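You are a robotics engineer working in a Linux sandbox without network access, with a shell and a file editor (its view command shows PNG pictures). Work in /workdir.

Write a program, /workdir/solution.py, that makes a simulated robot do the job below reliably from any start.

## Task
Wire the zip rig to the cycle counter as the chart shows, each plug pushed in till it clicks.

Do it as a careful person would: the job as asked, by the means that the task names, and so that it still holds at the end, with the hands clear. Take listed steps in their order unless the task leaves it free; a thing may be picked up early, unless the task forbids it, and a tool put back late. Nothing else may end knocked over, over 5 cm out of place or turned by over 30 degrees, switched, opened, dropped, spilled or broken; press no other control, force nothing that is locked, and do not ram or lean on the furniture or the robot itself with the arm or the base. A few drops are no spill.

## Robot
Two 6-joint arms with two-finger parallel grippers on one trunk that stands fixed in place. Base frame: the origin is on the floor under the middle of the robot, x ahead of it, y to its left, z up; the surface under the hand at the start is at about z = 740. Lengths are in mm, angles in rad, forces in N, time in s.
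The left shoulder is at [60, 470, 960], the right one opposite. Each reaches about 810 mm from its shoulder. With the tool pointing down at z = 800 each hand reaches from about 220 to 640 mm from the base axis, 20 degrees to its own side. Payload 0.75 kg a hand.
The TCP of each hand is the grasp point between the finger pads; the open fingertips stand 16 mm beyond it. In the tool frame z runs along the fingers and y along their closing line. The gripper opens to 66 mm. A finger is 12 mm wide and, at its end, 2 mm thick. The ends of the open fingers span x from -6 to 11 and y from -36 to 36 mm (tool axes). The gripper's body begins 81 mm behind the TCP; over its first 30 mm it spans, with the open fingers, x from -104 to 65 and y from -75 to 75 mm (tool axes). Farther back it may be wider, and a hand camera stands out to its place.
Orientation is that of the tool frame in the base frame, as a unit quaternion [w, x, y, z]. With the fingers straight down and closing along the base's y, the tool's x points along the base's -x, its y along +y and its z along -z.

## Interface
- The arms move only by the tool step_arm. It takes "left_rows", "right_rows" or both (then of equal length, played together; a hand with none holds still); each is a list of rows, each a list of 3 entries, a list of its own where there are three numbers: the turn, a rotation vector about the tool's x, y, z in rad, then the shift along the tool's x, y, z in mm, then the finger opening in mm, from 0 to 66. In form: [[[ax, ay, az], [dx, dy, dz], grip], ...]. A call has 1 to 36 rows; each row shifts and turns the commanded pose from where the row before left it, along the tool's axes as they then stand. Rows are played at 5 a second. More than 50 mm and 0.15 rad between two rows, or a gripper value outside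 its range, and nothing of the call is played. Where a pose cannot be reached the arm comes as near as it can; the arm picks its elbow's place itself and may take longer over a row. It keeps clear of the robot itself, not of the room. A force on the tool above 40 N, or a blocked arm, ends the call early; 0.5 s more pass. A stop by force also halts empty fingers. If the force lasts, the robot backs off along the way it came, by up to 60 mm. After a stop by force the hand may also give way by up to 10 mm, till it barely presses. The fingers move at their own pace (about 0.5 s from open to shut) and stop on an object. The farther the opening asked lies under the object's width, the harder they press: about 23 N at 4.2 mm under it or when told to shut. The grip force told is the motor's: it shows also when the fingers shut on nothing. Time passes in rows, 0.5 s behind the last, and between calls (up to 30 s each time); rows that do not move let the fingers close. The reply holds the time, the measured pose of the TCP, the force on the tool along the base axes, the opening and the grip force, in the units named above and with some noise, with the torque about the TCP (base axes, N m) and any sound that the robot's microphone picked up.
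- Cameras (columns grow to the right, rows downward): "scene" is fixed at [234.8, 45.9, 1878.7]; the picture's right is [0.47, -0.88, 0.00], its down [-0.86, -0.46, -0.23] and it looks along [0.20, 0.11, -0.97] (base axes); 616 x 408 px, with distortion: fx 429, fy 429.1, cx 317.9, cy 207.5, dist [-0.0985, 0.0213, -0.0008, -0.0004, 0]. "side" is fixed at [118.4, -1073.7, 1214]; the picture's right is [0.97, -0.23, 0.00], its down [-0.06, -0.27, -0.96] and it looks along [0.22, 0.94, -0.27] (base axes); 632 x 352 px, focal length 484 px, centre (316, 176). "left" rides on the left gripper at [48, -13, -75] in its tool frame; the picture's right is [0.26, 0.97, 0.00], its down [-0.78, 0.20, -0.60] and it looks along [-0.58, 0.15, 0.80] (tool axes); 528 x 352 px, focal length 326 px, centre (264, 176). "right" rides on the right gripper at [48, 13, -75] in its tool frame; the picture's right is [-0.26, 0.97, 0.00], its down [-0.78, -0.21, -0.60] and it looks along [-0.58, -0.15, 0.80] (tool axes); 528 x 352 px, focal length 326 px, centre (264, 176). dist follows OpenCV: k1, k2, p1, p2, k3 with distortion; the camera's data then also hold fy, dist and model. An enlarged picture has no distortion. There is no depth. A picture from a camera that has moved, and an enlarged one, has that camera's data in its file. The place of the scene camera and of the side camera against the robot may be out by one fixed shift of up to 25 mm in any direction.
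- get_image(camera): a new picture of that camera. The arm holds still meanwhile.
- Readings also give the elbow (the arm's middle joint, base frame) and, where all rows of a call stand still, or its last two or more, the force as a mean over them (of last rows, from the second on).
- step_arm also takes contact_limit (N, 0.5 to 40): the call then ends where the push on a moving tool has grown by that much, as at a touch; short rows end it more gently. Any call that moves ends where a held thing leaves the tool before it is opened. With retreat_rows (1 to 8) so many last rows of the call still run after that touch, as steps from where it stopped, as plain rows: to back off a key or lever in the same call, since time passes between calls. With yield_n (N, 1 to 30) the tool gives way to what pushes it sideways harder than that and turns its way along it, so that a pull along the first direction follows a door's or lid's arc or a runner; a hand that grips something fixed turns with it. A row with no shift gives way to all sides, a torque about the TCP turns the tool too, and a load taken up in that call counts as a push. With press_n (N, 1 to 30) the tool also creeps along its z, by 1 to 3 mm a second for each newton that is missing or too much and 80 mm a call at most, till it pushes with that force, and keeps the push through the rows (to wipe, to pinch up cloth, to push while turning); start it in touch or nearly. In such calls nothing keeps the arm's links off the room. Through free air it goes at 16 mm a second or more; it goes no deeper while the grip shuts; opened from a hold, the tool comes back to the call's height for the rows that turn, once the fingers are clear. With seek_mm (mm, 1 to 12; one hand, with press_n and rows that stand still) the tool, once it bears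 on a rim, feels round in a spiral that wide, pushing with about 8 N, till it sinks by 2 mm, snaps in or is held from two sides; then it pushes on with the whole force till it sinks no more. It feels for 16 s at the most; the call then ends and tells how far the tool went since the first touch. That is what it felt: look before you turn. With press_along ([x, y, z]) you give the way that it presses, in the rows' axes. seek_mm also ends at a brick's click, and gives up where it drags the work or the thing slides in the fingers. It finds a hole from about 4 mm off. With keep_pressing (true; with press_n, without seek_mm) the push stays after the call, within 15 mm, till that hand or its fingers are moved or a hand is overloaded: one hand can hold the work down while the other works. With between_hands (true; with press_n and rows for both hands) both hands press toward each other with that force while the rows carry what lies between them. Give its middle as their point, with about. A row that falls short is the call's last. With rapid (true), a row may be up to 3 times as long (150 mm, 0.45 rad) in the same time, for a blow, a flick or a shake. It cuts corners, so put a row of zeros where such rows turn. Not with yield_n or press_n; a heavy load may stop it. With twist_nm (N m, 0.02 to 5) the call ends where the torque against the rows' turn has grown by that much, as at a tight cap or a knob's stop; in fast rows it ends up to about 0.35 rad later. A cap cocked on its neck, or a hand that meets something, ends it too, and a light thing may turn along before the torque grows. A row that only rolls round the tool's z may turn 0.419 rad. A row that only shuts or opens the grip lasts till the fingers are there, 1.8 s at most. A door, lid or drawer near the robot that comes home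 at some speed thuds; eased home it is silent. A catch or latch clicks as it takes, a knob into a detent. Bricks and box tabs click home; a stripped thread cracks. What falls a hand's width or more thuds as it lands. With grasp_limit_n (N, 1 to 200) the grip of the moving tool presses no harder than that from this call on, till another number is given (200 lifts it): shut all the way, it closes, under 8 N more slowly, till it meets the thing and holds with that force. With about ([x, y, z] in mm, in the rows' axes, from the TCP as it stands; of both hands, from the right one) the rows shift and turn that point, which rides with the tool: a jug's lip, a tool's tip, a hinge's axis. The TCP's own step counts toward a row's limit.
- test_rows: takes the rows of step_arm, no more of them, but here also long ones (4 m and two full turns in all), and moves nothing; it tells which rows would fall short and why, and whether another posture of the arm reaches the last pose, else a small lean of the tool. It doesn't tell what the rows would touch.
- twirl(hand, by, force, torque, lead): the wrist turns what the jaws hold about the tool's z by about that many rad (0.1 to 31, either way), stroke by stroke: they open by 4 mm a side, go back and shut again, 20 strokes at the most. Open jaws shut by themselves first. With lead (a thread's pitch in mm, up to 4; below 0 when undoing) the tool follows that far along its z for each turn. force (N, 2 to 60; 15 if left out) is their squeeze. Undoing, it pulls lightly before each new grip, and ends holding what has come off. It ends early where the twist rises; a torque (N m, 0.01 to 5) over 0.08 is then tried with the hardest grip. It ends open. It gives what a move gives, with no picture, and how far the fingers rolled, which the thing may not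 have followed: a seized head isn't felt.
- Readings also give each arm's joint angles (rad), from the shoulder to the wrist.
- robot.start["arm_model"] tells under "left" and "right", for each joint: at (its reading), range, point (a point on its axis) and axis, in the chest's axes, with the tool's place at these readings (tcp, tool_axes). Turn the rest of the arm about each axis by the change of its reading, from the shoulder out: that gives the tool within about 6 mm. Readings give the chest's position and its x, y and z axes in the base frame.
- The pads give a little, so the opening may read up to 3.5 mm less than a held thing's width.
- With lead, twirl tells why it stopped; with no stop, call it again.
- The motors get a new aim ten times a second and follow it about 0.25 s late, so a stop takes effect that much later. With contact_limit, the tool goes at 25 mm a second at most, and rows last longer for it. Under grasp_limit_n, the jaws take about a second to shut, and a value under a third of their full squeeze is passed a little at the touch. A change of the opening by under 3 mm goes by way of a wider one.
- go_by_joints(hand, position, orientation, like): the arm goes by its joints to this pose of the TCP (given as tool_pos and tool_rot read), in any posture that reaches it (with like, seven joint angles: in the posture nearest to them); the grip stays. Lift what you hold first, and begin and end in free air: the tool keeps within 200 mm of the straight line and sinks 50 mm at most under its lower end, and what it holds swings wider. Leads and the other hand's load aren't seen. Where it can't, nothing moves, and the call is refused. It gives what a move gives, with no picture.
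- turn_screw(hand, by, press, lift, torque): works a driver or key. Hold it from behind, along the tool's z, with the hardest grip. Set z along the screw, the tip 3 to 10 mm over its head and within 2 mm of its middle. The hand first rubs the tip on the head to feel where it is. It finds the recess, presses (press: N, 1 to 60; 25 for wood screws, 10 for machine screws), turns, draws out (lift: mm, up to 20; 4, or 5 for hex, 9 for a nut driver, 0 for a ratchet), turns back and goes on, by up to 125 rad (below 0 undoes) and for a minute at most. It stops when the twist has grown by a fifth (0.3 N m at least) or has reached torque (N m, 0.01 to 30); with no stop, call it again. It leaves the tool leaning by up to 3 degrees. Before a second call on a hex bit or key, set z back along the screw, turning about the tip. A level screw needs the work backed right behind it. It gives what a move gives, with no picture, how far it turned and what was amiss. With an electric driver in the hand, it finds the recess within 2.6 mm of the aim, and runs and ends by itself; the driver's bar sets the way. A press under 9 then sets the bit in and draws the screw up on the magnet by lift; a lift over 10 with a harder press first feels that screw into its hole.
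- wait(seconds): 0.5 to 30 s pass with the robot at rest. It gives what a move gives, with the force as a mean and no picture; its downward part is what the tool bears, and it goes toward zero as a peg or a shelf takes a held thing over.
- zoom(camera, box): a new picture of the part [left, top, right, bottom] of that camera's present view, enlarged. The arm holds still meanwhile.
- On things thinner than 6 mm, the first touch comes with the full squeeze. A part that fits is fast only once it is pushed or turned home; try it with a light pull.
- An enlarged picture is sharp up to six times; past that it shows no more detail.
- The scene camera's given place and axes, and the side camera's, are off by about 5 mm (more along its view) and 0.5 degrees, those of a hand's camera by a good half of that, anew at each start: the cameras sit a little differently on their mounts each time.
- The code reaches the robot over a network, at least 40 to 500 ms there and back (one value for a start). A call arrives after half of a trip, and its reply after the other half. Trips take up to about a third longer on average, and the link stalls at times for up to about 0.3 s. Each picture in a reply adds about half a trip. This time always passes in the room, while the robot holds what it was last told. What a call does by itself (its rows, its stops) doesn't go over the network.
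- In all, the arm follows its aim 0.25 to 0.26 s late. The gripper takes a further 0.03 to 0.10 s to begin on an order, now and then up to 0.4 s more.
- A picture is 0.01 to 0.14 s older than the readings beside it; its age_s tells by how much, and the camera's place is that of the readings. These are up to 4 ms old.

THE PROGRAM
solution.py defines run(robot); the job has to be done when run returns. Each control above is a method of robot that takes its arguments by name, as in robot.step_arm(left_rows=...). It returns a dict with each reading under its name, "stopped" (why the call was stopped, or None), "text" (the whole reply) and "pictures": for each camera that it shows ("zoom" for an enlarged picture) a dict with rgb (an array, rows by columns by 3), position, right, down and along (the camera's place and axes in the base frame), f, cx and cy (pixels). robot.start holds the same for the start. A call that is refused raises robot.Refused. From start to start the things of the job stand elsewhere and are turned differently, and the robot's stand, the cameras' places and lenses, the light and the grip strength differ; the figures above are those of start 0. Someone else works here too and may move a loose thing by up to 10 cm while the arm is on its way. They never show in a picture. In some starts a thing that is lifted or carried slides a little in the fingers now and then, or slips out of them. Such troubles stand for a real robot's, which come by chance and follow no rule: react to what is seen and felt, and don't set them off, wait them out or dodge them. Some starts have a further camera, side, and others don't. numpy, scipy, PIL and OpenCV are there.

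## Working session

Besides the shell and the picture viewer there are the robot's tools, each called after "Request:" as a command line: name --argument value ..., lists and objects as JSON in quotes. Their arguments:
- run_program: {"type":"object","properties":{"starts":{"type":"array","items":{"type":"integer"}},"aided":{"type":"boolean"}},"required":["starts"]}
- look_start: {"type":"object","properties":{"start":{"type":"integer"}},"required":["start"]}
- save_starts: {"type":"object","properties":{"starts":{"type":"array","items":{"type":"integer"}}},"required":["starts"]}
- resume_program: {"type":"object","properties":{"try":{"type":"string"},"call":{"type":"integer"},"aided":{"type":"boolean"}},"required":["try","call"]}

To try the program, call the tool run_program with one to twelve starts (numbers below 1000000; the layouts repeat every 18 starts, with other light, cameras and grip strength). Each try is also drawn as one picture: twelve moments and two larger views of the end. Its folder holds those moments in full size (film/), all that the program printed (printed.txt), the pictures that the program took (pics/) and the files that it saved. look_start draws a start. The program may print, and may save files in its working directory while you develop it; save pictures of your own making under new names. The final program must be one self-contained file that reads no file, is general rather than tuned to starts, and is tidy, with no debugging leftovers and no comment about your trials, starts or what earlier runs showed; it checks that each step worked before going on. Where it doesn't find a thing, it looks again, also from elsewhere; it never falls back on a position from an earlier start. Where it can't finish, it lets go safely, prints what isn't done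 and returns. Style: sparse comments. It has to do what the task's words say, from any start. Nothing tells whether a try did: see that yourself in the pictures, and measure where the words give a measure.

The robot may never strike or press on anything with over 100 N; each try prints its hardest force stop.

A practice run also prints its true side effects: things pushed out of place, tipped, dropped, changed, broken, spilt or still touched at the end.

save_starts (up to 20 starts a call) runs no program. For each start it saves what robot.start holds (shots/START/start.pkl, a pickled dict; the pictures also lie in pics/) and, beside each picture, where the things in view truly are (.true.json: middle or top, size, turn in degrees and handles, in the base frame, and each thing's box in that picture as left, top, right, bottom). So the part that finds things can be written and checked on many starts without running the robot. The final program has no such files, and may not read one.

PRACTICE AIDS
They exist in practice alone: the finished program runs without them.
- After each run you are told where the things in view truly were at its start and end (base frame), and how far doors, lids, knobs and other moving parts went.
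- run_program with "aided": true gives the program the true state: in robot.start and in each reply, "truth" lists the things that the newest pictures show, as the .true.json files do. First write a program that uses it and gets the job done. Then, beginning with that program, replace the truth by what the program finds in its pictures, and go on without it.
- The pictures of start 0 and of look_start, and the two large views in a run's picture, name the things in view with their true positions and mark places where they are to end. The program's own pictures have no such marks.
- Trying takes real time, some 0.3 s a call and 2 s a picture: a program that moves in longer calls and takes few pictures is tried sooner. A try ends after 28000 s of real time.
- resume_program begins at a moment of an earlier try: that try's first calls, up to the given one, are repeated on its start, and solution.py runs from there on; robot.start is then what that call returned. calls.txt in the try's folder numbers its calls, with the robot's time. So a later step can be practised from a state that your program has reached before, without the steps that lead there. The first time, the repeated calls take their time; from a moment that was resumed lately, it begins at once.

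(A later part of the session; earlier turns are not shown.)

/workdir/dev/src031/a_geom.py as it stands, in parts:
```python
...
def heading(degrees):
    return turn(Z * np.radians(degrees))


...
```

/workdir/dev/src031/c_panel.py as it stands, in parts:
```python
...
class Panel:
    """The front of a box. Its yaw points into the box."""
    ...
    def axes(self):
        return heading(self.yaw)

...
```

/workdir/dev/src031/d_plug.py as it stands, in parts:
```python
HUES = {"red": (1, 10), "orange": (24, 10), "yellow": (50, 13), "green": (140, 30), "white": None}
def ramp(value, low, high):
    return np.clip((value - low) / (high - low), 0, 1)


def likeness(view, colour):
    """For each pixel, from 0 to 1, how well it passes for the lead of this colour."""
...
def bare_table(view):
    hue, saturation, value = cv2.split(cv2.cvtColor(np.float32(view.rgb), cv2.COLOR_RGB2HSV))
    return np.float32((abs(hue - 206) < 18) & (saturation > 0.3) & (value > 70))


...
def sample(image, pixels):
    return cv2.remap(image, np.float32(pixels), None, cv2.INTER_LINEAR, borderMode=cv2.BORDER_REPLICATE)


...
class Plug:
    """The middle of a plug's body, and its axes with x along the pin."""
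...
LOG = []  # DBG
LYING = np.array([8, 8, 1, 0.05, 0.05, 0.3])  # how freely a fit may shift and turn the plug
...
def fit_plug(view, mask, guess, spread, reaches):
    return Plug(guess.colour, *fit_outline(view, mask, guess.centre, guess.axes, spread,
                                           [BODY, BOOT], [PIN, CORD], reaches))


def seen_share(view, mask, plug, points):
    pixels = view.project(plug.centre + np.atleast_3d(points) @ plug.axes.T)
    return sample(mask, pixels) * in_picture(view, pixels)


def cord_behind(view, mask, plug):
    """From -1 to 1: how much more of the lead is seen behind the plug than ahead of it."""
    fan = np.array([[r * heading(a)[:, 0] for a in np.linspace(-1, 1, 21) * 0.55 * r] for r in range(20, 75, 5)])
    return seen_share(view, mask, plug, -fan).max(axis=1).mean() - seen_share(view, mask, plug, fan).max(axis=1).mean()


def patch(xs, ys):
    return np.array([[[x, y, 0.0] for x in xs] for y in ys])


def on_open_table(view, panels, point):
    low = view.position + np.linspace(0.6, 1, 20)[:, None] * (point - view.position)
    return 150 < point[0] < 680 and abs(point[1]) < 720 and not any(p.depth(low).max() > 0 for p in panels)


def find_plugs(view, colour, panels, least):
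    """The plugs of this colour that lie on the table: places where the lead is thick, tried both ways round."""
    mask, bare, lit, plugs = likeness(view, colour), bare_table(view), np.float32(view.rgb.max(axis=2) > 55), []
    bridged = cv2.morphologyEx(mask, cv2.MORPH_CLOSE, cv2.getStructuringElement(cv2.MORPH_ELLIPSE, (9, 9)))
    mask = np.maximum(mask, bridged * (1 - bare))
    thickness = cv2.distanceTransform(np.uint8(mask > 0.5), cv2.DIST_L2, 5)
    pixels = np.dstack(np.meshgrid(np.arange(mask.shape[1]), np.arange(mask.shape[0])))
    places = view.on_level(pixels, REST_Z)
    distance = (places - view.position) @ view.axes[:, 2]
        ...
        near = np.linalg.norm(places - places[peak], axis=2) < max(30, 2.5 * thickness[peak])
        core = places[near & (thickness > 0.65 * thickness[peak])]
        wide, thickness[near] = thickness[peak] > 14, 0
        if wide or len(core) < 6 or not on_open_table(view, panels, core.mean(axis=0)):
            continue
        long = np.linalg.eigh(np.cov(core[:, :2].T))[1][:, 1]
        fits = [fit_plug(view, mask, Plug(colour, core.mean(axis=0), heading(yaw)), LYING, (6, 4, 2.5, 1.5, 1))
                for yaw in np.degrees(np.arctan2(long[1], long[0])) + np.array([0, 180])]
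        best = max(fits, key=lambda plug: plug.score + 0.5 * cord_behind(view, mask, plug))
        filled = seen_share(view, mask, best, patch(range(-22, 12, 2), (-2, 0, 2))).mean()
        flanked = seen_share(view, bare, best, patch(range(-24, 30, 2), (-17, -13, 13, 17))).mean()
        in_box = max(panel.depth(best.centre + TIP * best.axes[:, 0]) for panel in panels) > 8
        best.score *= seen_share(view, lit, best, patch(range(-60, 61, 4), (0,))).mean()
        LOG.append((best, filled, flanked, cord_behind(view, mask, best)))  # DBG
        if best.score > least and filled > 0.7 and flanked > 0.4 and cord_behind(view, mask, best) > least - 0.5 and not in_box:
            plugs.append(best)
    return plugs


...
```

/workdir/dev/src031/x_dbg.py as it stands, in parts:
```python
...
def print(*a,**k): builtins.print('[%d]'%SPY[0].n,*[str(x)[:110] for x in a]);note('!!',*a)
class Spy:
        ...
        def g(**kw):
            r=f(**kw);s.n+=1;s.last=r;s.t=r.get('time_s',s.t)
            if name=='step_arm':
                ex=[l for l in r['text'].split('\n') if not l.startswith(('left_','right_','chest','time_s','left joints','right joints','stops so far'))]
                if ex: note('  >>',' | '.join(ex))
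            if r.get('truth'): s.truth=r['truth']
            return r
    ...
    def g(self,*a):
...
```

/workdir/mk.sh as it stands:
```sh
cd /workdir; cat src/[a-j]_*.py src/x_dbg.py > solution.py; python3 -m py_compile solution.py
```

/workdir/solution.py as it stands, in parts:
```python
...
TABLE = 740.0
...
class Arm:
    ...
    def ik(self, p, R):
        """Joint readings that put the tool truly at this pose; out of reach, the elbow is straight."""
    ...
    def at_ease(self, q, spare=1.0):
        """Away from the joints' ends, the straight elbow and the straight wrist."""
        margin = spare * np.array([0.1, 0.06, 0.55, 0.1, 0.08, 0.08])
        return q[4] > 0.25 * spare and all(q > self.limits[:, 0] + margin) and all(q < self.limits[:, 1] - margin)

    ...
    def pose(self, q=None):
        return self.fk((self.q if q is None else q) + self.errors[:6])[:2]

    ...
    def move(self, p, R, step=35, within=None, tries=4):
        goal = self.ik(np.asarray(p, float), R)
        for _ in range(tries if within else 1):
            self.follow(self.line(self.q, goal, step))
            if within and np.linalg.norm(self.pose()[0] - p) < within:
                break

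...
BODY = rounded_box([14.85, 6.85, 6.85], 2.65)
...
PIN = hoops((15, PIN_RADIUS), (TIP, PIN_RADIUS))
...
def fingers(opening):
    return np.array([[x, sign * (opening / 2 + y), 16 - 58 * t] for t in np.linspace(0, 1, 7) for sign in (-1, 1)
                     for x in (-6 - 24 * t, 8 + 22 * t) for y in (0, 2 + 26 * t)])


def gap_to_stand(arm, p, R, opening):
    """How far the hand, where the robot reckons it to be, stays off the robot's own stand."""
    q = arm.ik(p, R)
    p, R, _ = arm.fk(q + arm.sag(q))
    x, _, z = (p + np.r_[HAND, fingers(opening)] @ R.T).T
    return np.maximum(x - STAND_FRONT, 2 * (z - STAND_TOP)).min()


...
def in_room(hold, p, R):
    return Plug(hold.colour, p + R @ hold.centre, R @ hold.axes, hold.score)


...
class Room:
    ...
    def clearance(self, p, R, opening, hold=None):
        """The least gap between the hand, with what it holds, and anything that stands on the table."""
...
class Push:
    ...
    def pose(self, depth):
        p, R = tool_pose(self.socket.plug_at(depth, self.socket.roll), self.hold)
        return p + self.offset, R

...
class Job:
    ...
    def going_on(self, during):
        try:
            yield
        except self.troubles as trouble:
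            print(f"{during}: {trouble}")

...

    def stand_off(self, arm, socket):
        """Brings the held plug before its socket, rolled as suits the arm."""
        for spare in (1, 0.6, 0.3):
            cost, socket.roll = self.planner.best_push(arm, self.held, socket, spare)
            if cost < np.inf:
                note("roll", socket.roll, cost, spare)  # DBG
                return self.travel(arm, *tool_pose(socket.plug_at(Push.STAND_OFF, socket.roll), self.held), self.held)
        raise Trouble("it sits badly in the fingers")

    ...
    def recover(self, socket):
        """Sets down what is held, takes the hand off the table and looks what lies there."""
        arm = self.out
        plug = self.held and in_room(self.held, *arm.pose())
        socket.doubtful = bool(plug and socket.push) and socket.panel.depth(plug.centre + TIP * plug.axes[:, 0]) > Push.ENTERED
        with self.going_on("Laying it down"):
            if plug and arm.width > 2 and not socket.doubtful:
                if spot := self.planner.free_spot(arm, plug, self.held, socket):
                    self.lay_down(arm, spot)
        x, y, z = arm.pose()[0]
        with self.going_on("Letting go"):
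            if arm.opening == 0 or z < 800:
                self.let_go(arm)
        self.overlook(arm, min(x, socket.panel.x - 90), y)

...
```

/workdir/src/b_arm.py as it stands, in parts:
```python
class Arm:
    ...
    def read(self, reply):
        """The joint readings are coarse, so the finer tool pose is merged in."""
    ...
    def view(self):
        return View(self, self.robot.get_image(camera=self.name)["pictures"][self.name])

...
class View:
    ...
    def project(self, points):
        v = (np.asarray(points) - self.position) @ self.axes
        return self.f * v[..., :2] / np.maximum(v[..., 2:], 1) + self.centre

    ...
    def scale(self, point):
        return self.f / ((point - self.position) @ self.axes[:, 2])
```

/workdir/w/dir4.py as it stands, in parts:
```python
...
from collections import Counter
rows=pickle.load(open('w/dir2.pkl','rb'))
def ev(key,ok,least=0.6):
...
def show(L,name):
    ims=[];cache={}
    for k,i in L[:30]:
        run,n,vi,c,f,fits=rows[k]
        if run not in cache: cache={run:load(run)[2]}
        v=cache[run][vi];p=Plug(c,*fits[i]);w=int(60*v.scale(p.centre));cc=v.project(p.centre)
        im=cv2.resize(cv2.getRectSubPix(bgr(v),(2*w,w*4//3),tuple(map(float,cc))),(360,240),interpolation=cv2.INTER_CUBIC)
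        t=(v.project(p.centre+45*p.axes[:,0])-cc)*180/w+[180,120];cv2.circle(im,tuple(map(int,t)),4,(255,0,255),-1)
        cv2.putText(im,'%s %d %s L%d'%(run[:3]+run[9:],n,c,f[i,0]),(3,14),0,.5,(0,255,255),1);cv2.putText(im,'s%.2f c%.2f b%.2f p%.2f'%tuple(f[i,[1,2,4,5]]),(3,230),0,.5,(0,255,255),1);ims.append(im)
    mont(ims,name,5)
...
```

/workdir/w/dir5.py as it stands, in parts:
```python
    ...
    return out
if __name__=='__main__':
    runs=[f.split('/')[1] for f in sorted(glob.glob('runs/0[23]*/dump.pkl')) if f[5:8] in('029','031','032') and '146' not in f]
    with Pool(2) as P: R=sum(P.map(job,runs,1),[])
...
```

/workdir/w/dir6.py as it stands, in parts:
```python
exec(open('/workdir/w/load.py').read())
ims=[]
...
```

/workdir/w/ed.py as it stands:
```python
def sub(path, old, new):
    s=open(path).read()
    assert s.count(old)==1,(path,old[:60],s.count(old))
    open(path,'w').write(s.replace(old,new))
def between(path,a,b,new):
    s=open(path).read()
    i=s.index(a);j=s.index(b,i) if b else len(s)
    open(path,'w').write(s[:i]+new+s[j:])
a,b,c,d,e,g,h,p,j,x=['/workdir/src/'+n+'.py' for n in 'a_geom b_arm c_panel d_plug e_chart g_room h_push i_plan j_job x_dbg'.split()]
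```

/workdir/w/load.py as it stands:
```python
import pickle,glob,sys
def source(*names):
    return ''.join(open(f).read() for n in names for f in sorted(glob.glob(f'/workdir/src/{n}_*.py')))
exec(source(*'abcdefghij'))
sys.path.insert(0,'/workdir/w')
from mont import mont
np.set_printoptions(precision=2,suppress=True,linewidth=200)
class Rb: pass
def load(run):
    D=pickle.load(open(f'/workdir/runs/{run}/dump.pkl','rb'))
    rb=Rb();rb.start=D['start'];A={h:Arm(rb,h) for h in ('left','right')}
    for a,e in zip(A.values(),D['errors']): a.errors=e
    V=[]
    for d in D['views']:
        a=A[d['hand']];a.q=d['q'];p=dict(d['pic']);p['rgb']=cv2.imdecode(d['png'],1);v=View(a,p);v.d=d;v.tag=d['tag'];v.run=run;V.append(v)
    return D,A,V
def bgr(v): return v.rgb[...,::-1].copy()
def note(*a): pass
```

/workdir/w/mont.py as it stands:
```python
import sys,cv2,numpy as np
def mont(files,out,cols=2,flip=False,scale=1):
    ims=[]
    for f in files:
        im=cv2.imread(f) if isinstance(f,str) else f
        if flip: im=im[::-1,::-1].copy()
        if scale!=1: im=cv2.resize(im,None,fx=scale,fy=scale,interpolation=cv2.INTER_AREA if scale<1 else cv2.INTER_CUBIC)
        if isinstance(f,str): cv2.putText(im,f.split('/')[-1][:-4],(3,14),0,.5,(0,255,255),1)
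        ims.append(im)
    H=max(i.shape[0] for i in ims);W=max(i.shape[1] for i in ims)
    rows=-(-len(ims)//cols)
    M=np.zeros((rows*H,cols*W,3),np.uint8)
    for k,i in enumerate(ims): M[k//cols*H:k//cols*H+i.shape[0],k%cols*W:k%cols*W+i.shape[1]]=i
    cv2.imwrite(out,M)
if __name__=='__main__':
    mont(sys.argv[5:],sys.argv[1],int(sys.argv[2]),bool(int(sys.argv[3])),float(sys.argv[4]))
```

View /workdir/w/m.png

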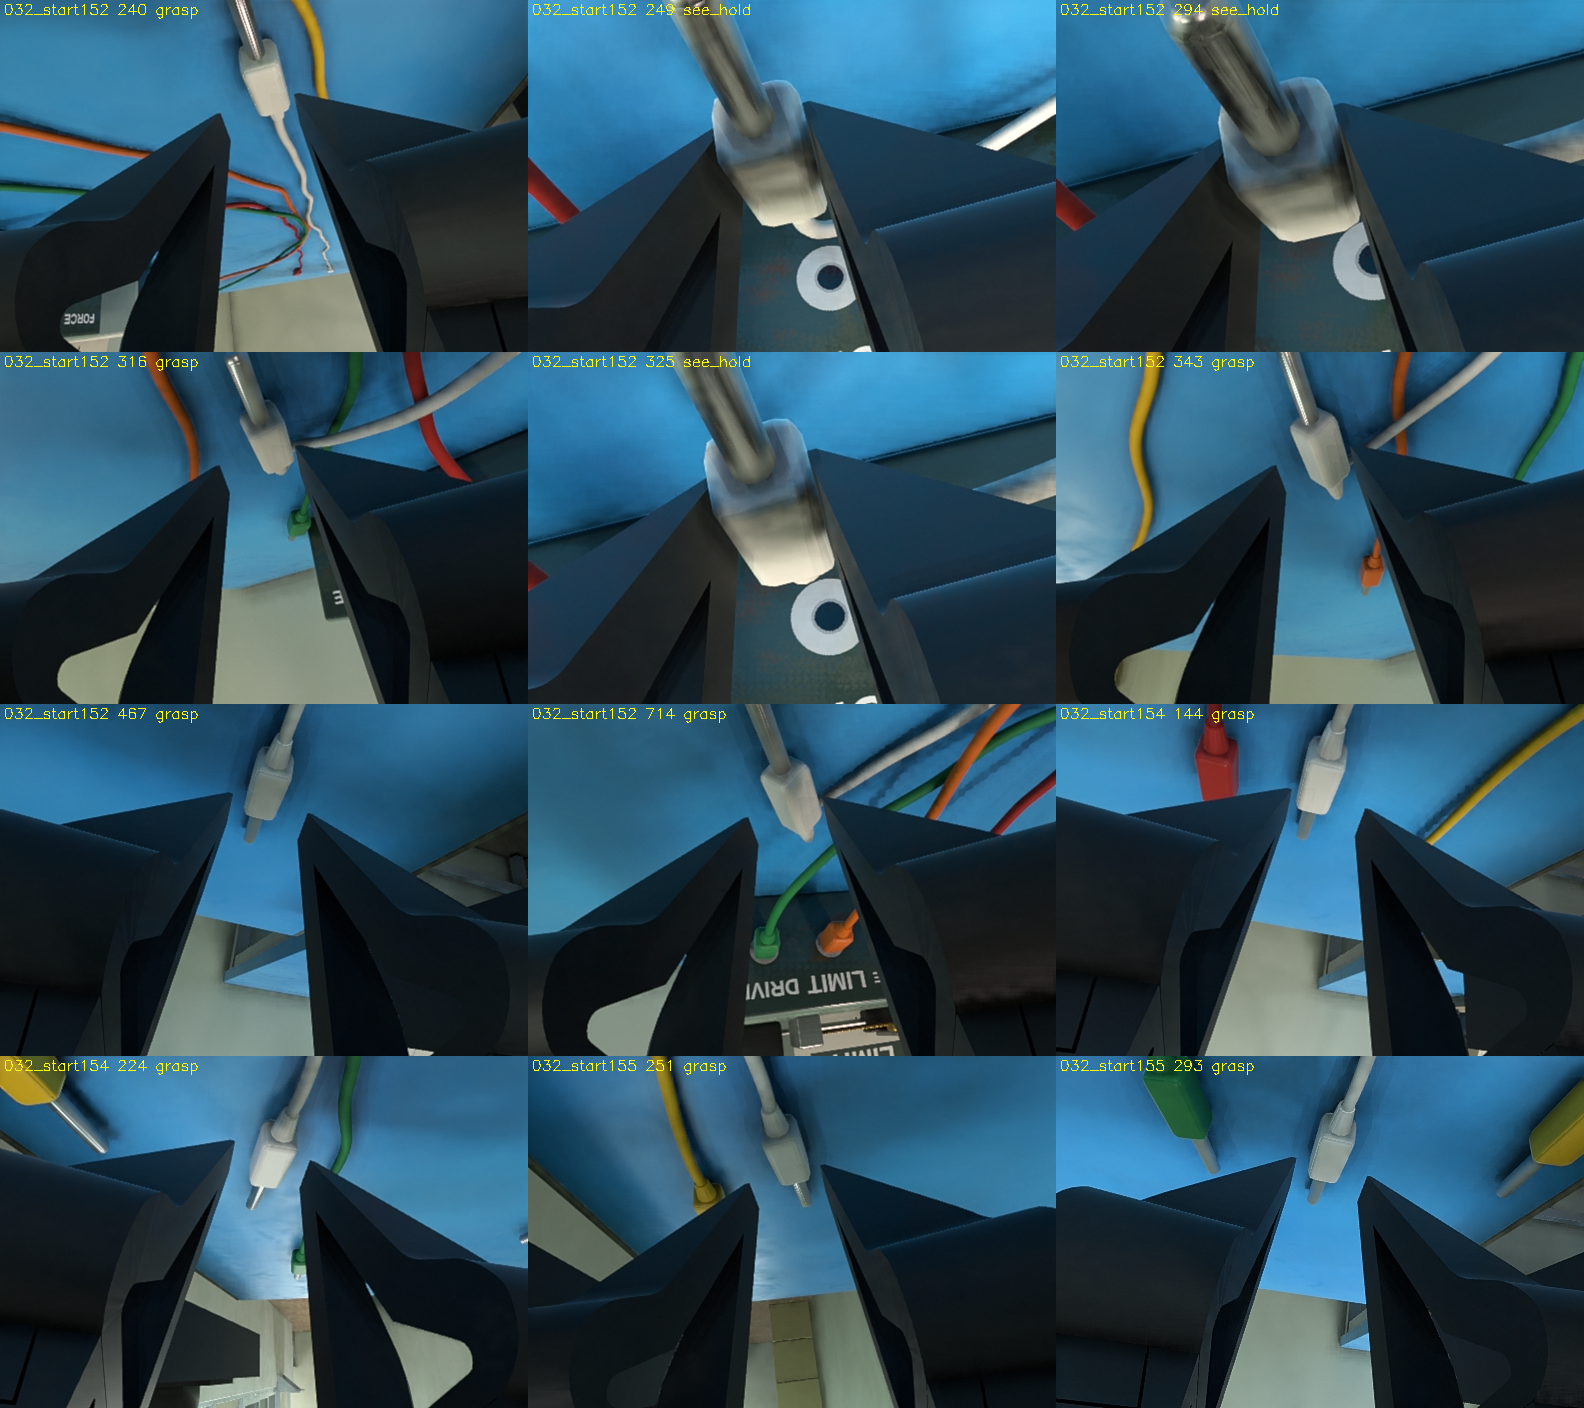

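```bash
cd /workdir; cat > w/dir7.py <<'EOF'
exec(open('/workdir/w/load.py').read())
from multiprocessing import Pool
cv2.setNumThreads(1)
def col(view,plug,xs,ys,z): return sample(np.float32(view.rgb),view.project(plug.centre+(patch(xs,ys)+z*Z)@plug.axes.T))
def feats(view,plug):
    body=np.median(col(view,plug,range(-8,9,2),(-2,0,2),7),axis=(0,1))
    out=[]
    for xs,z in ((range(-24,-17),3),(range(-34,-25),2),(range(19,27),3),(range(24,40),3)):
        c=col(view,plug,xs,(-1.5,-.75,0,.75,1.5),z)
        d=np.linalg.norm(c-body,axis=2)/np.linalg.norm(body)
        out+=[ramp(d,0.4,0.2).mean(),ramp(d,0.3,0.12).mean(),np.ptp(c.mean(axis=2),axis=0).mean()/body.mean()]
    return out
def job(run):
    D,A,V=load(run);out=[]
    for i,v in enumerate(V):
        if v.tag=='grasp':
            L=v.d['loc']['plug'];plug=Plug(L['colour'],L['centre'],L['axes']);mask=likeness(v,plug.colour)
            T=[t for t in v.d['truth'] if t[0]==plug.colour and np.linalg.norm(t[1]-plug.centre)<28]
            f=fit_plug(v,mask,plug,LYING*[1,1,2,5,2,1],(8,6,4,2,1,0.6))
            lab=np.cos(np.radians(T[0][2]-f.yaw)) if T else np.nan
            if f.score>0.5: out.append((run,v.d['n'],plug.colour,lab,np.array(feats(v,f))))
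    return out
if __name__=='__main__':
    runs=[f.split('/')[1] for f in sorted(glob.glob('runs/0[23]*/dump.pkl')) if f[5:8] in('029','031','032') and '146' not in f]
    with Pool(2) as P: R=sum(P.map(job,runs,1),[])
    W=[r for r in R if r[2]=='white']
    F=np.array([r[4] for r in W if r[3]>0.5])[:,:6]
    for q in (0,3,10,50,90,100): print(q,np.percentile(F,q,axis=0))
    for r in W:
        if not r[3]>0.5 or r[4][0]<0.6: print(r[0],r[1],round(r[3],1),r[4][:6])
EOF
python3 w/dir7.py
```

```text
0 [0.   0.   0.03 0.   0.   0.08]
3 [0.08 0.   0.05 0.01 0.   0.1 ]
10 [0.46 0.06 0.06 0.05 0.   0.11]
50 [0.94 0.64 0.1  0.65 0.33 0.25]
90 [1.   0.99 0.16 0.85 0.79 0.41]
100 [1.   1.   0.44 0.97 0.88 0.93]
029_start111 360 1.0 [0.36 0.05 0.09 0.3  0.06 0.15]
029_start118 148 1.0 [0.54 0.08 0.05 0.1  0.   0.1 ]
029_start125 327 1.0 [0.01 0.   0.03 0.02 0.   0.16]
031_start100 141 1.0 [0.5  0.06 0.06 0.23 0.01 0.14]
031_start107 338 1.0 [0.35 0.05 0.17 0.4  0.05 0.08]
031_start118 144 1.0 [0.45 0.03 0.05 0.09 0.   0.13]
031_start132 340 1.0 [0.51 0.06 0.07 0.2  0.   0.1 ]
032_start152 240 -1.0 [0.33 0.2  0.67 0.38 0.23 0.87]
032_start152 316 -1.0 [0.08 0.   0.16 0.3  0.05 0.19]
032_start152 343 -1.0 [0.34 0.23 0.93 0.42 0.26 0.77]
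032_start152 415 -1.0 [0.22 0.01 0.28 0.69 0.43 0.46]
032_start152 714 -1.0 [0.03 0.   0.1  0.02 0.   0.03]
032_start152 739 -1.0 [0.   0.   0.13 0.1  0.02 0.14]
032_start152 865 1.0 [0.21 0.03 0.21 0.   0.   0.27]
032_start152 906 1.0 [0.   0.   0.2  0.01 0.   0.93]
032_start153 367 1.0 [0.06 0.   0.06 0.03 0.   0.17]
032_start153 406 -0.9 [0.99 0.9  0.12 0.81 0.5  0.18]
032_start154 224 1.0 [0.43 0.09 0.08 0.02 0.   0.2 ]
```

```bash
cd /workdir; cat > w/dir8.py <<'EOF'
exec(open('/workdir/w/load.py').read())
rows=pickle.load(open('w/dir2.pkl','rb'))
def col(view,plug,xs,ys,z): return sample(np.float32(view.rgb),view.project(plug.centre+(patch(xs,ys)+z*Z)@plug.axes.T))
cache={};out=[]
for k,(run,n,vi,c,f,fits) in enumerate(rows):
    if c!='white': continue
    if run not in cache: cache={run:load(run)[2]}
    v=cache[run][vi];G=[];bare=bare_table(v)
    for ft in fits:
        p=Plug(c,*ft);g=[]
        for zb,zz in ((0,0),(7,3)):
            body=np.median(col(v,p,range(-8,9,2),(-2,0,2),zb),axis=(0,1))
            for ys in ((-2,0,2),(-1,0,1)):
                for xs in (range(-24,-16),range(17,25),range(-44,-16,2),range(17,45,2)):
                    d=np.linalg.norm(col(v,p,xs,ys,zz)-body,axis=2)/np.linalg.norm(body)
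                    g.append(ramp(d,0.4,0.2).mean())
        g.append(seen_share(v,bare,p,patch(range(50,62,2),(-2,0,2))).mean())
        g.append(seen_share(v,bare,p,patch(range(-60,-48,2),(-2,0,2))).mean())
        G.append(g)
    out.append((k,np.c_[f,np.array(G)]))
pickle.dump(out,open('w/dir8.pkl','wb'))
def ev(cue,thr,least=0.6,w=0.5):
    C={l:0 for l in (1,0,3,-1,2)};bad=[]
    for k,f in out:
        b=max(f,key=lambda x:x[1]+w*cue(x))
        if b[1]*b[10]>least and b[7]>0.7 and b[8]>0.4 and not b[9] and cue(b)>thr:
            C[int(b[0])]+=1
            if b[0]==0: bad.append((rows[k][0][:3]+rows[k][0][9:],rows[k][1],round(cue(b),2)))
    return list(C.values()),bad[:5]
print('old',ev(lambda x:x[2],0.1)[0])
for o in (11,15,19,23):
  for name,cue in (('near',lambda x:.5*x[2]+x[o]-x[o+1]),('long',lambda x:.5*x[2]+x[o+2]-x[o+3]),('both',lambda x:.5*x[2]+(x[o]-x[o+1]+x[o+2]-x[o+3])/2)):
    print(o,name,*[ev(cue,t)[0] for t in (0.2,0.35,0.5)],ev(cue,0.35)[1])
EOF
python3 w/dir8.py
```

```text
old [290, 18, 2, 6, 0]
11 near [328, 6, 2, 5, 0] [321, 3, 2, 3, 0] [316, 3, 2, 2, 0] [('032145', 129, np.float64(0.97)), ('032153', 402, np.float64(0.97)), ('032155', 69, np.float64(0.98))]
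11 long [311, 10, 2, 10, 0] [300, 3, 1, 5, 0] [284, 2, 1, 1, 0] [('032152', 431, np.float64(0.58)), ('032152', 701, np.float64(0.37)), ('032153', 402, np.float64(0.79))]
11 both [318, 6, 2, 8, 0] [308, 4, 2, 3, 0] [296, 3, 2, 1, 0] [('032145', 129, np.float64(0.73)), ('032152', 431, np.float64(0.4)), ('032153', 402, np.float64(0.88)), ('032155', 69, np.float64(0.76))]
15 near [316, 9, 2, 7, 0] [306, 5, 2, 5, 0] [287, 3, 2, 2, 0] [('032145', 129, np.float64(0.97)), ('032152', 898, np.float64(0.44)), ('032153', 402, np.float64(0.88)), ('032154', 72, np.float64(0.39)), ('032155', 69, np.float64(0.98))]
15 long [308, 19, 2, 9, 0] [301, 10, 1, 6, 0] [283, 7, 1, 2, 0] [('032152', 312, np.float64(0.6)), ('032152', 431, np.float64(0.65)), ('032152', 434, np.float64(0.6)), ('032152', 658, np.float64(0.56)), ('032152', 701, np.float64(0.59))]
15 both [314, 12, 2, 9, 0] [304, 4, 2, 5, 0] [288, 1, 2, 2, 0] [('032152', 431, np.float64(0.35)), ('032152', 434, np.float64(0.41)), ('032152', 898, np.float64(0.47)), ('032153', 402, np.float64(0.92))]
19 near [329, 6, 2, 8, 0] [322, 3, 2, 5, 0] [314, 2, 2, 3, 0] [('031100', 78, np.float64(0.36)), ('032153', 402, np.float64(1.01)), ('032155', 69, np.float64(0.98))]
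19 long [310, 12, 1, 10, 0] [299, 6, 1, 7, 0] [283, 2, 1, 2, 0] [('031100', 78, np.float64(0.37)), ('032152', 312, np.float64(0.39)), ('032152', 431, np.float64(0.57)), ('032152', 710, np.float64(0.37)), ('032152', 898, np.float64(0.4))]
19 both [317, 5, 2, 9, 0] [311, 3, 2, 6, 0] [295, 1, 1, 2, 0] [('031100', 78, np.float64(0.36)), ('032152', 431, np.float64(0.41)), ('032153', 402, np.float64(0.9))]
23 near [326, 8, 2, 7, 0] [320, 2, 2, 7, 0] [304, 2, 2, 4, 0] [('032153', 402, np.float64(0.92)), ('032155', 69, np.float64(0.98))]
23 long [312, 18, 1, 8, 0] [305, 11, 1, 7, 0] [285, 4, 1, 4, 0] [('032152', 312, np.float64(0.47)), ('032152', 431, np.float64(0.68)), ('032152', 434, np.float64(0.48)), ('032152', 658, np.float64(0.42)), ('032152', 707, np.float64(0.45))]
23 both [318, 9, 2, 7, 0] [314, 3, 2, 6, 0] [300, 1, 1, 4, 0] [('032152', 431, np.float64(0.45)), ('032152', 898, np.float64(0.44)), ('032153', 402, np.float64(0.93))]
```

```bash
cd /workdir; cat > w/dir9.py <<'EOF'
exec(open('/workdir/w/load.py').read())
rows=pickle.load(open('w/dir2.pkl','rb'));out=pickle.load(open('w/dir8.pkl','rb'))
cue=lambda x:.5*x[2]+x[11]-x[12]
ims=[]
for k,f in out:
    i=max((0,1),key=lambda i:f[i][1]+.5*cue(f[i]));b=f[i]
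    if b[1]*b[10]>0.6 and b[7]>0.7 and b[8]>0.4 and not b[9] and cue(b)>0.2 and b[0]!=1:
        run,n,vi,c,_,fits=rows[k];v=load(run)[2][vi];p=Plug(c,*fits[i]);w=int(60*v.scale(p.centre));cc=v.project(p.centre)
        im=cv2.resize(cv2.getRectSubPix(bgr(v),(2*w,w*4//3),tuple(map(float,cc))),(360,240),interpolation=cv2.INTER_CUBIC)
        t=(v.project(p.centre+45*p.axes[:,0])-cc)*180/w+[180,120];cv2.circle(im,tuple(map(int,t)),4,(255,0,255),-1)
        cv2.putText(im,'%s %d L%d cue %.2f'%(run[:3]+run[9:],n,b[0],cue(b)),(3,14),0,.5,(0,255,255),1);cv2.putText(im,'s%.2f c%.2f b%.2f p%.2f'%tuple(b[[1,2,11,12]]),(3,230),0,.5,(0,255,255),1);ims.append(im)
mont(ims,'w/m.png',4)
EOF
python3 w/dir9.py
```

```text
(no output)
```

View /workdir/w/m.png

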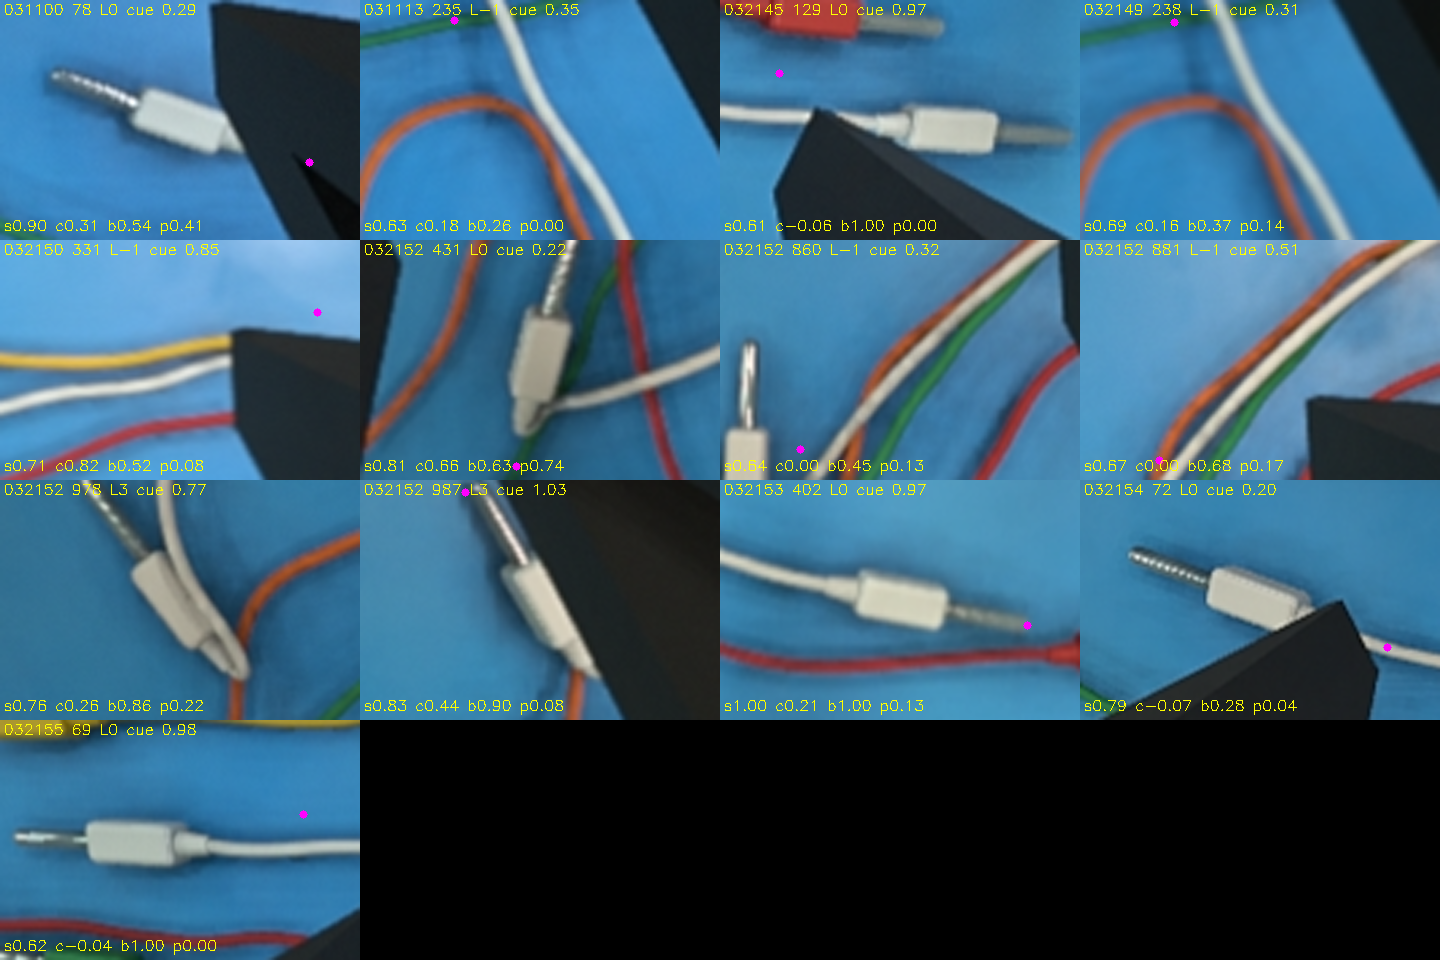

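```bash
cd /workdir; cat > w/dir10.py <<'EOF'
exec(open('/workdir/w/load.py').read())
rows=pickle.load(open('w/dir2.pkl','rb'))
cache={};out=[];last=None
for k,(run,n,vi,c,f,fits) in enumerate(rows):
    if run not in cache: cache={run:load(run)[2]}
    v=cache[run][vi]
    if last is not v: bare=bare_table(v);last=v
    out.append((c,np.c_[f,[seen_share(v,bare,Plug(c,*ft),patch(range(18,43,2),(-1,0,1))).mean() for ft in fits]]))
pickle.dump(out,open('w/dir10.pkl','wb'))
for col in HUES:
    F=np.array([x for c,f in out if c==col for x in f if x[0]==1 and x[1]>0.7]);print(col,len(F),np.percentile(F[:,11],[50,75,90,95,98,100]))
def ev(col,cue,thr,pb,least=0.6):
    C={l:0 for l in (1,0,3,-1,2)}
    for c,f in out:
        if c!=col: continue
        b=max(f,key=lambda x:x[1]+0.5*cue(x)-pb*x[11])
        if b[1]*b[10]>least and b[7]>0.7 and b[8]>0.4 and not b[9] and cue(b)-pb*b[11]>thr: C[int(b[0])]+=1
    return list(C.values())
for least in (0.6,0.45):
  for pb in (0,0.5,1):
    print(least,pb,'white',*[ev('white',lambda x:.5*x[2]+x[4]-x[5],t+least-.6,pb,least) for t in (0.2,0.35,0.5)])
for col in HUES: print(col,ev(col,lambda x:x[2],0.1,0),ev(col,lambda x:x[2],0.1,0.5),*[ev(col,lambda x:.5*x[2]+x[4]-x[5],t,0.5) for t in (.2,.35)],*[ev(col,lambda x:x[2]+x[4]-x[5],t,0.5) for t in (.2,.35)])
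EOF
python3 w/dir10.py
```

```text
red 335 [0.04 0.14 0.33 0.52 0.72 1.  ]
orange 321 [0.02 0.09 0.17 0.27 0.33 0.44]
yellow 475 [0.02 0.11 0.2  0.29 0.44 0.96]
green 428 [0.03 0.1  0.23 0.33 0.47 0.79]
white 355 [0.03 0.11 0.21 0.35 0.44 1.  ]
0.6 0 white [328, 6, 2, 5, 0] [321, 3, 2, 3, 0] [316, 3, 2, 2, 0]
0.6 0.5 white [328, 2, 2, 1, 0] [318, 1, 2, 1, 0] [310, 1, 2, 1, 0]
0.6 1 white [326, 2, 2, 1, 0] [316, 1, 2, 0, 0] [303, 1, 2, 0, 0]
0.45 0 white [348, 17, 2, 45, 0] [343, 14, 2, 28, 0] [335, 8, 2, 17, 0]
0.45 0.5 white [349, 12, 2, 27, 0] [342, 9, 2, 16, 0] [332, 5, 2, 8, 0]
0.45 1 white [346, 11, 2, 21, 0] [339, 8, 2, 11, 0] [328, 5, 2, 5, 0]
red [294, 0, 0, 0, 0] [267, 0, 0, 0, 0] [303, 0, 0, 0, 0] [302, 0, 0, 0, 0] [303, 0, 0, 0, 0] [301, 0, 0, 0, 0]
orange [292, 5, 1, 1, 0] [289, 5, 1, 1, 0] [292, 5, 1, 1, 0] [292, 4, 1, 1, 0] [292, 5, 1, 1, 0] [292, 5, 1, 1, 0]
yellow [434, 0, 0, 0, 0] [434, 0, 0, 0, 0] [435, 0, 0, 0, 0] [435, 0, 0, 0, 0] [435, 0, 0, 0, 0] [435, 0, 0, 0, 0]
green [399, 0, 2, 0, 0] [397, 0, 2, 0, 0] [399, 0, 2, 0, 0] [392, 0, 2, 0, 0] [399, 0, 2, 0, 0] [399, 0, 2, 0, 0]
white [290, 18, 2, 6, 0] [285, 15, 2, 3, 0] [328, 2, 2, 1, 0] [318, 1, 2, 1, 0] [324, 4, 2, 2, 0] [316, 3, 2, 1, 0]
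```

```bash
cd /workdir; cp -r src dev/src032; cat > w/e1.py <<'EOF'
exec(open('w/ed.py').read())
between(d,'def cord_behind','def on_open_table','''def patch(xs, ys):
    return np.array([[[x, y, 0.0] for x in xs] for y in ys])


def right_way_round(view, mask, bare, plug):
    """Above 0 if the cord trails behind the plug, its boot has the body's colour, and its pin has not."""
    fan = np.array([[r * heading(a)[:, 0] for a in np.linspace(-1, 1, 21) * 0.55 * r] for r in range(20, 75, 5)])
    behind, ahead = (seen_share(view, mask, plug, way * fan).max(axis=1).mean() for way in (-1, 1))
    body, *ends = (sample(np.float32(view.rgb), view.project(plug.centre + patch(xs, (-2, 0, 2)) @ plug.axes.T))
                   for xs in (range(-8, 9, 2), range(-24, -16), range(17, 25)))
    shade = np.median(body, axis=(0, 1))
    boot, pin = (ramp(np.linalg.norm(end - shade, axis=2) / (np.linalg.norm(shade) + 1), 0.4, 0.2).mean() for end in ends)
    no_pin = seen_share(view, bare, plug, patch(range(18, 43, 2), (-1, 0, 1))).mean()
    return boot - pin + 0.5 * (behind - ahead - no_pin)


''')
sub(d,'''        best = max(fits, key=lambda plug: plug.score + 0.5 * cord_behind(view, mask, plug))
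''','''        ways = {plug: right_way_round(view, mask, bare, plug) for plug in fits}
        best = max(fits, key=lambda plug: plug.score + 0.5 * ways[plug])
''')
sub(d,'''        LOG.append((best, filled, flanked, cord_behind(view, mask, best)))  # DBG
        if best.score > least and filled > 0.7 and flanked > 0.4 and cord_behind(view, mask, best) > least - 0.5 and not in_box:
''','''        LOG.append((best, filled, flanked, ways[best]))  # DBG
        if best.score > least and ways[best] > least - 0.3 and filled > 0.7 and flanked > 0.4 and not in_box:
''')
EOF
python3 w/e1.py; grep -n cord_behind src/*.py; cat > w/dir11.py <<'EOF'
exec(open('/workdir/w/load.py').read())
from multiprocessing import Pool
from collections import Counter
cv2.setNumThreads(1)
def job(run):
    D,A,V=load(run);panels=[Panel(*p) for p in D['panels']];out=[]
    for i,v in enumerate(V):
        if v.tag=='overlook' and v.d['n']<1000:
            for c in HUES:
                for f in find_plugs(v,c,panels,0.6):
                    T=[t for t in v.d['truth'] if t[0]==c and np.linalg.norm(t[1]-f.centre)<28]
                    lab=-1 if not T else 2 if T[0][1][2]>765 else 1 if np.cos(np.radians(T[0][2]-f.yaw))>0.9 else 0 if np.cos(np.radians(T[0][2]-f.yaw))<-0.9 else 3
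                    out.append((c,lab,run,v.d['n']))
    return out
if __name__=='__main__':
    runs=[f.split('/')[1] for f in sorted(glob.glob('runs/0[23]*/dump.pkl')) if f[5:8] in('029','031','032') and '146' not in f]
    with Pool(2) as P: R=sum(P.map(job,runs,1),[])
    C=Counter(r[:2] for r in R);print({c:[C[c,l] for l in (1,0,3,-1,2)] for c in HUES});print([r for r in R if r[1]!=1])
EOF
time python3 w/dir11.py
```

```text
{'red': [302, 0, 0, 0, 0], 'orange': [292, 4, 1, 1, 0], 'yellow': [435, 0, 0, 0, 0], 'green': [395, 0, 2, 0, 0], 'white': [324, 1, 2, 1, 0]}
[('orange', 0, '031_start107', 236), ('orange', 0, '031_start107', 333), ('orange', 0, '031_start107', 386), ('orange', 0, '031_start107', 488), ('orange', 3, '031_start107', 514), ('orange', -1, '031_start116', 103), ('white', -1, '032_start150', 331), ('white', 3, '032_start152', 978), ('white', 3, '032_start152', 987), ('green', 3, '032_start153', 185), ('green', 3, '032_start153', 188), ('white', 0, '032_start153', 402)]
real	2m9.095s
user	3m56.519s
sys	0m15.941s
```

```bash
cd /workdir; cat > w/e2.py <<'EOF'
exec(open('w/ed.py').read())
sub(j,'''        x, y, z = arm.pose()[0]
        with self.going_on("Letting go"):
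            if arm.opening == 0 or z < 800:
''','''        with self.going_on("Lowering it"):
            if self.held and arm.width > 2 and not socket.doubtful:
                self.lower(arm)
        x, y, z = arm.pose()[0]
        with self.going_on("Letting go"):
            if arm.opening == 0 or z < 800:
''')
sub(j,'''    def stand_off(self, arm, socket):
''','''    def lower(self, arm):
        """Brings the held plug down to the table where it is, so that it doesn't fall when let go."""
        p, R = arm.pose()
        plug = in_room(self.held, p, R)
        lowest = np.r_[p + fingers(arm.width) @ R.T, plug.centre + np.r_[BODY, PIN] @ plug.axes.T][:, 2].min()
        low = p - max(0, lowest - TABLE - 3) * Z
        if (arm.at_ease(arm.ik(low, R), 0.3) and gap_to_stand(arm, low, R, arm.width) > 0
                and self.room.clearance(low, R, arm.width, self.held) > 2):
            arm.move(low, R, step=10)

    def stand_off(self, arm, socket):
''')
EOF
python3 w/e2.py; sh mk.sh; python3 -c "import ast;ast.parse(open('solution.py').read())"
```

```text
(no output)
```

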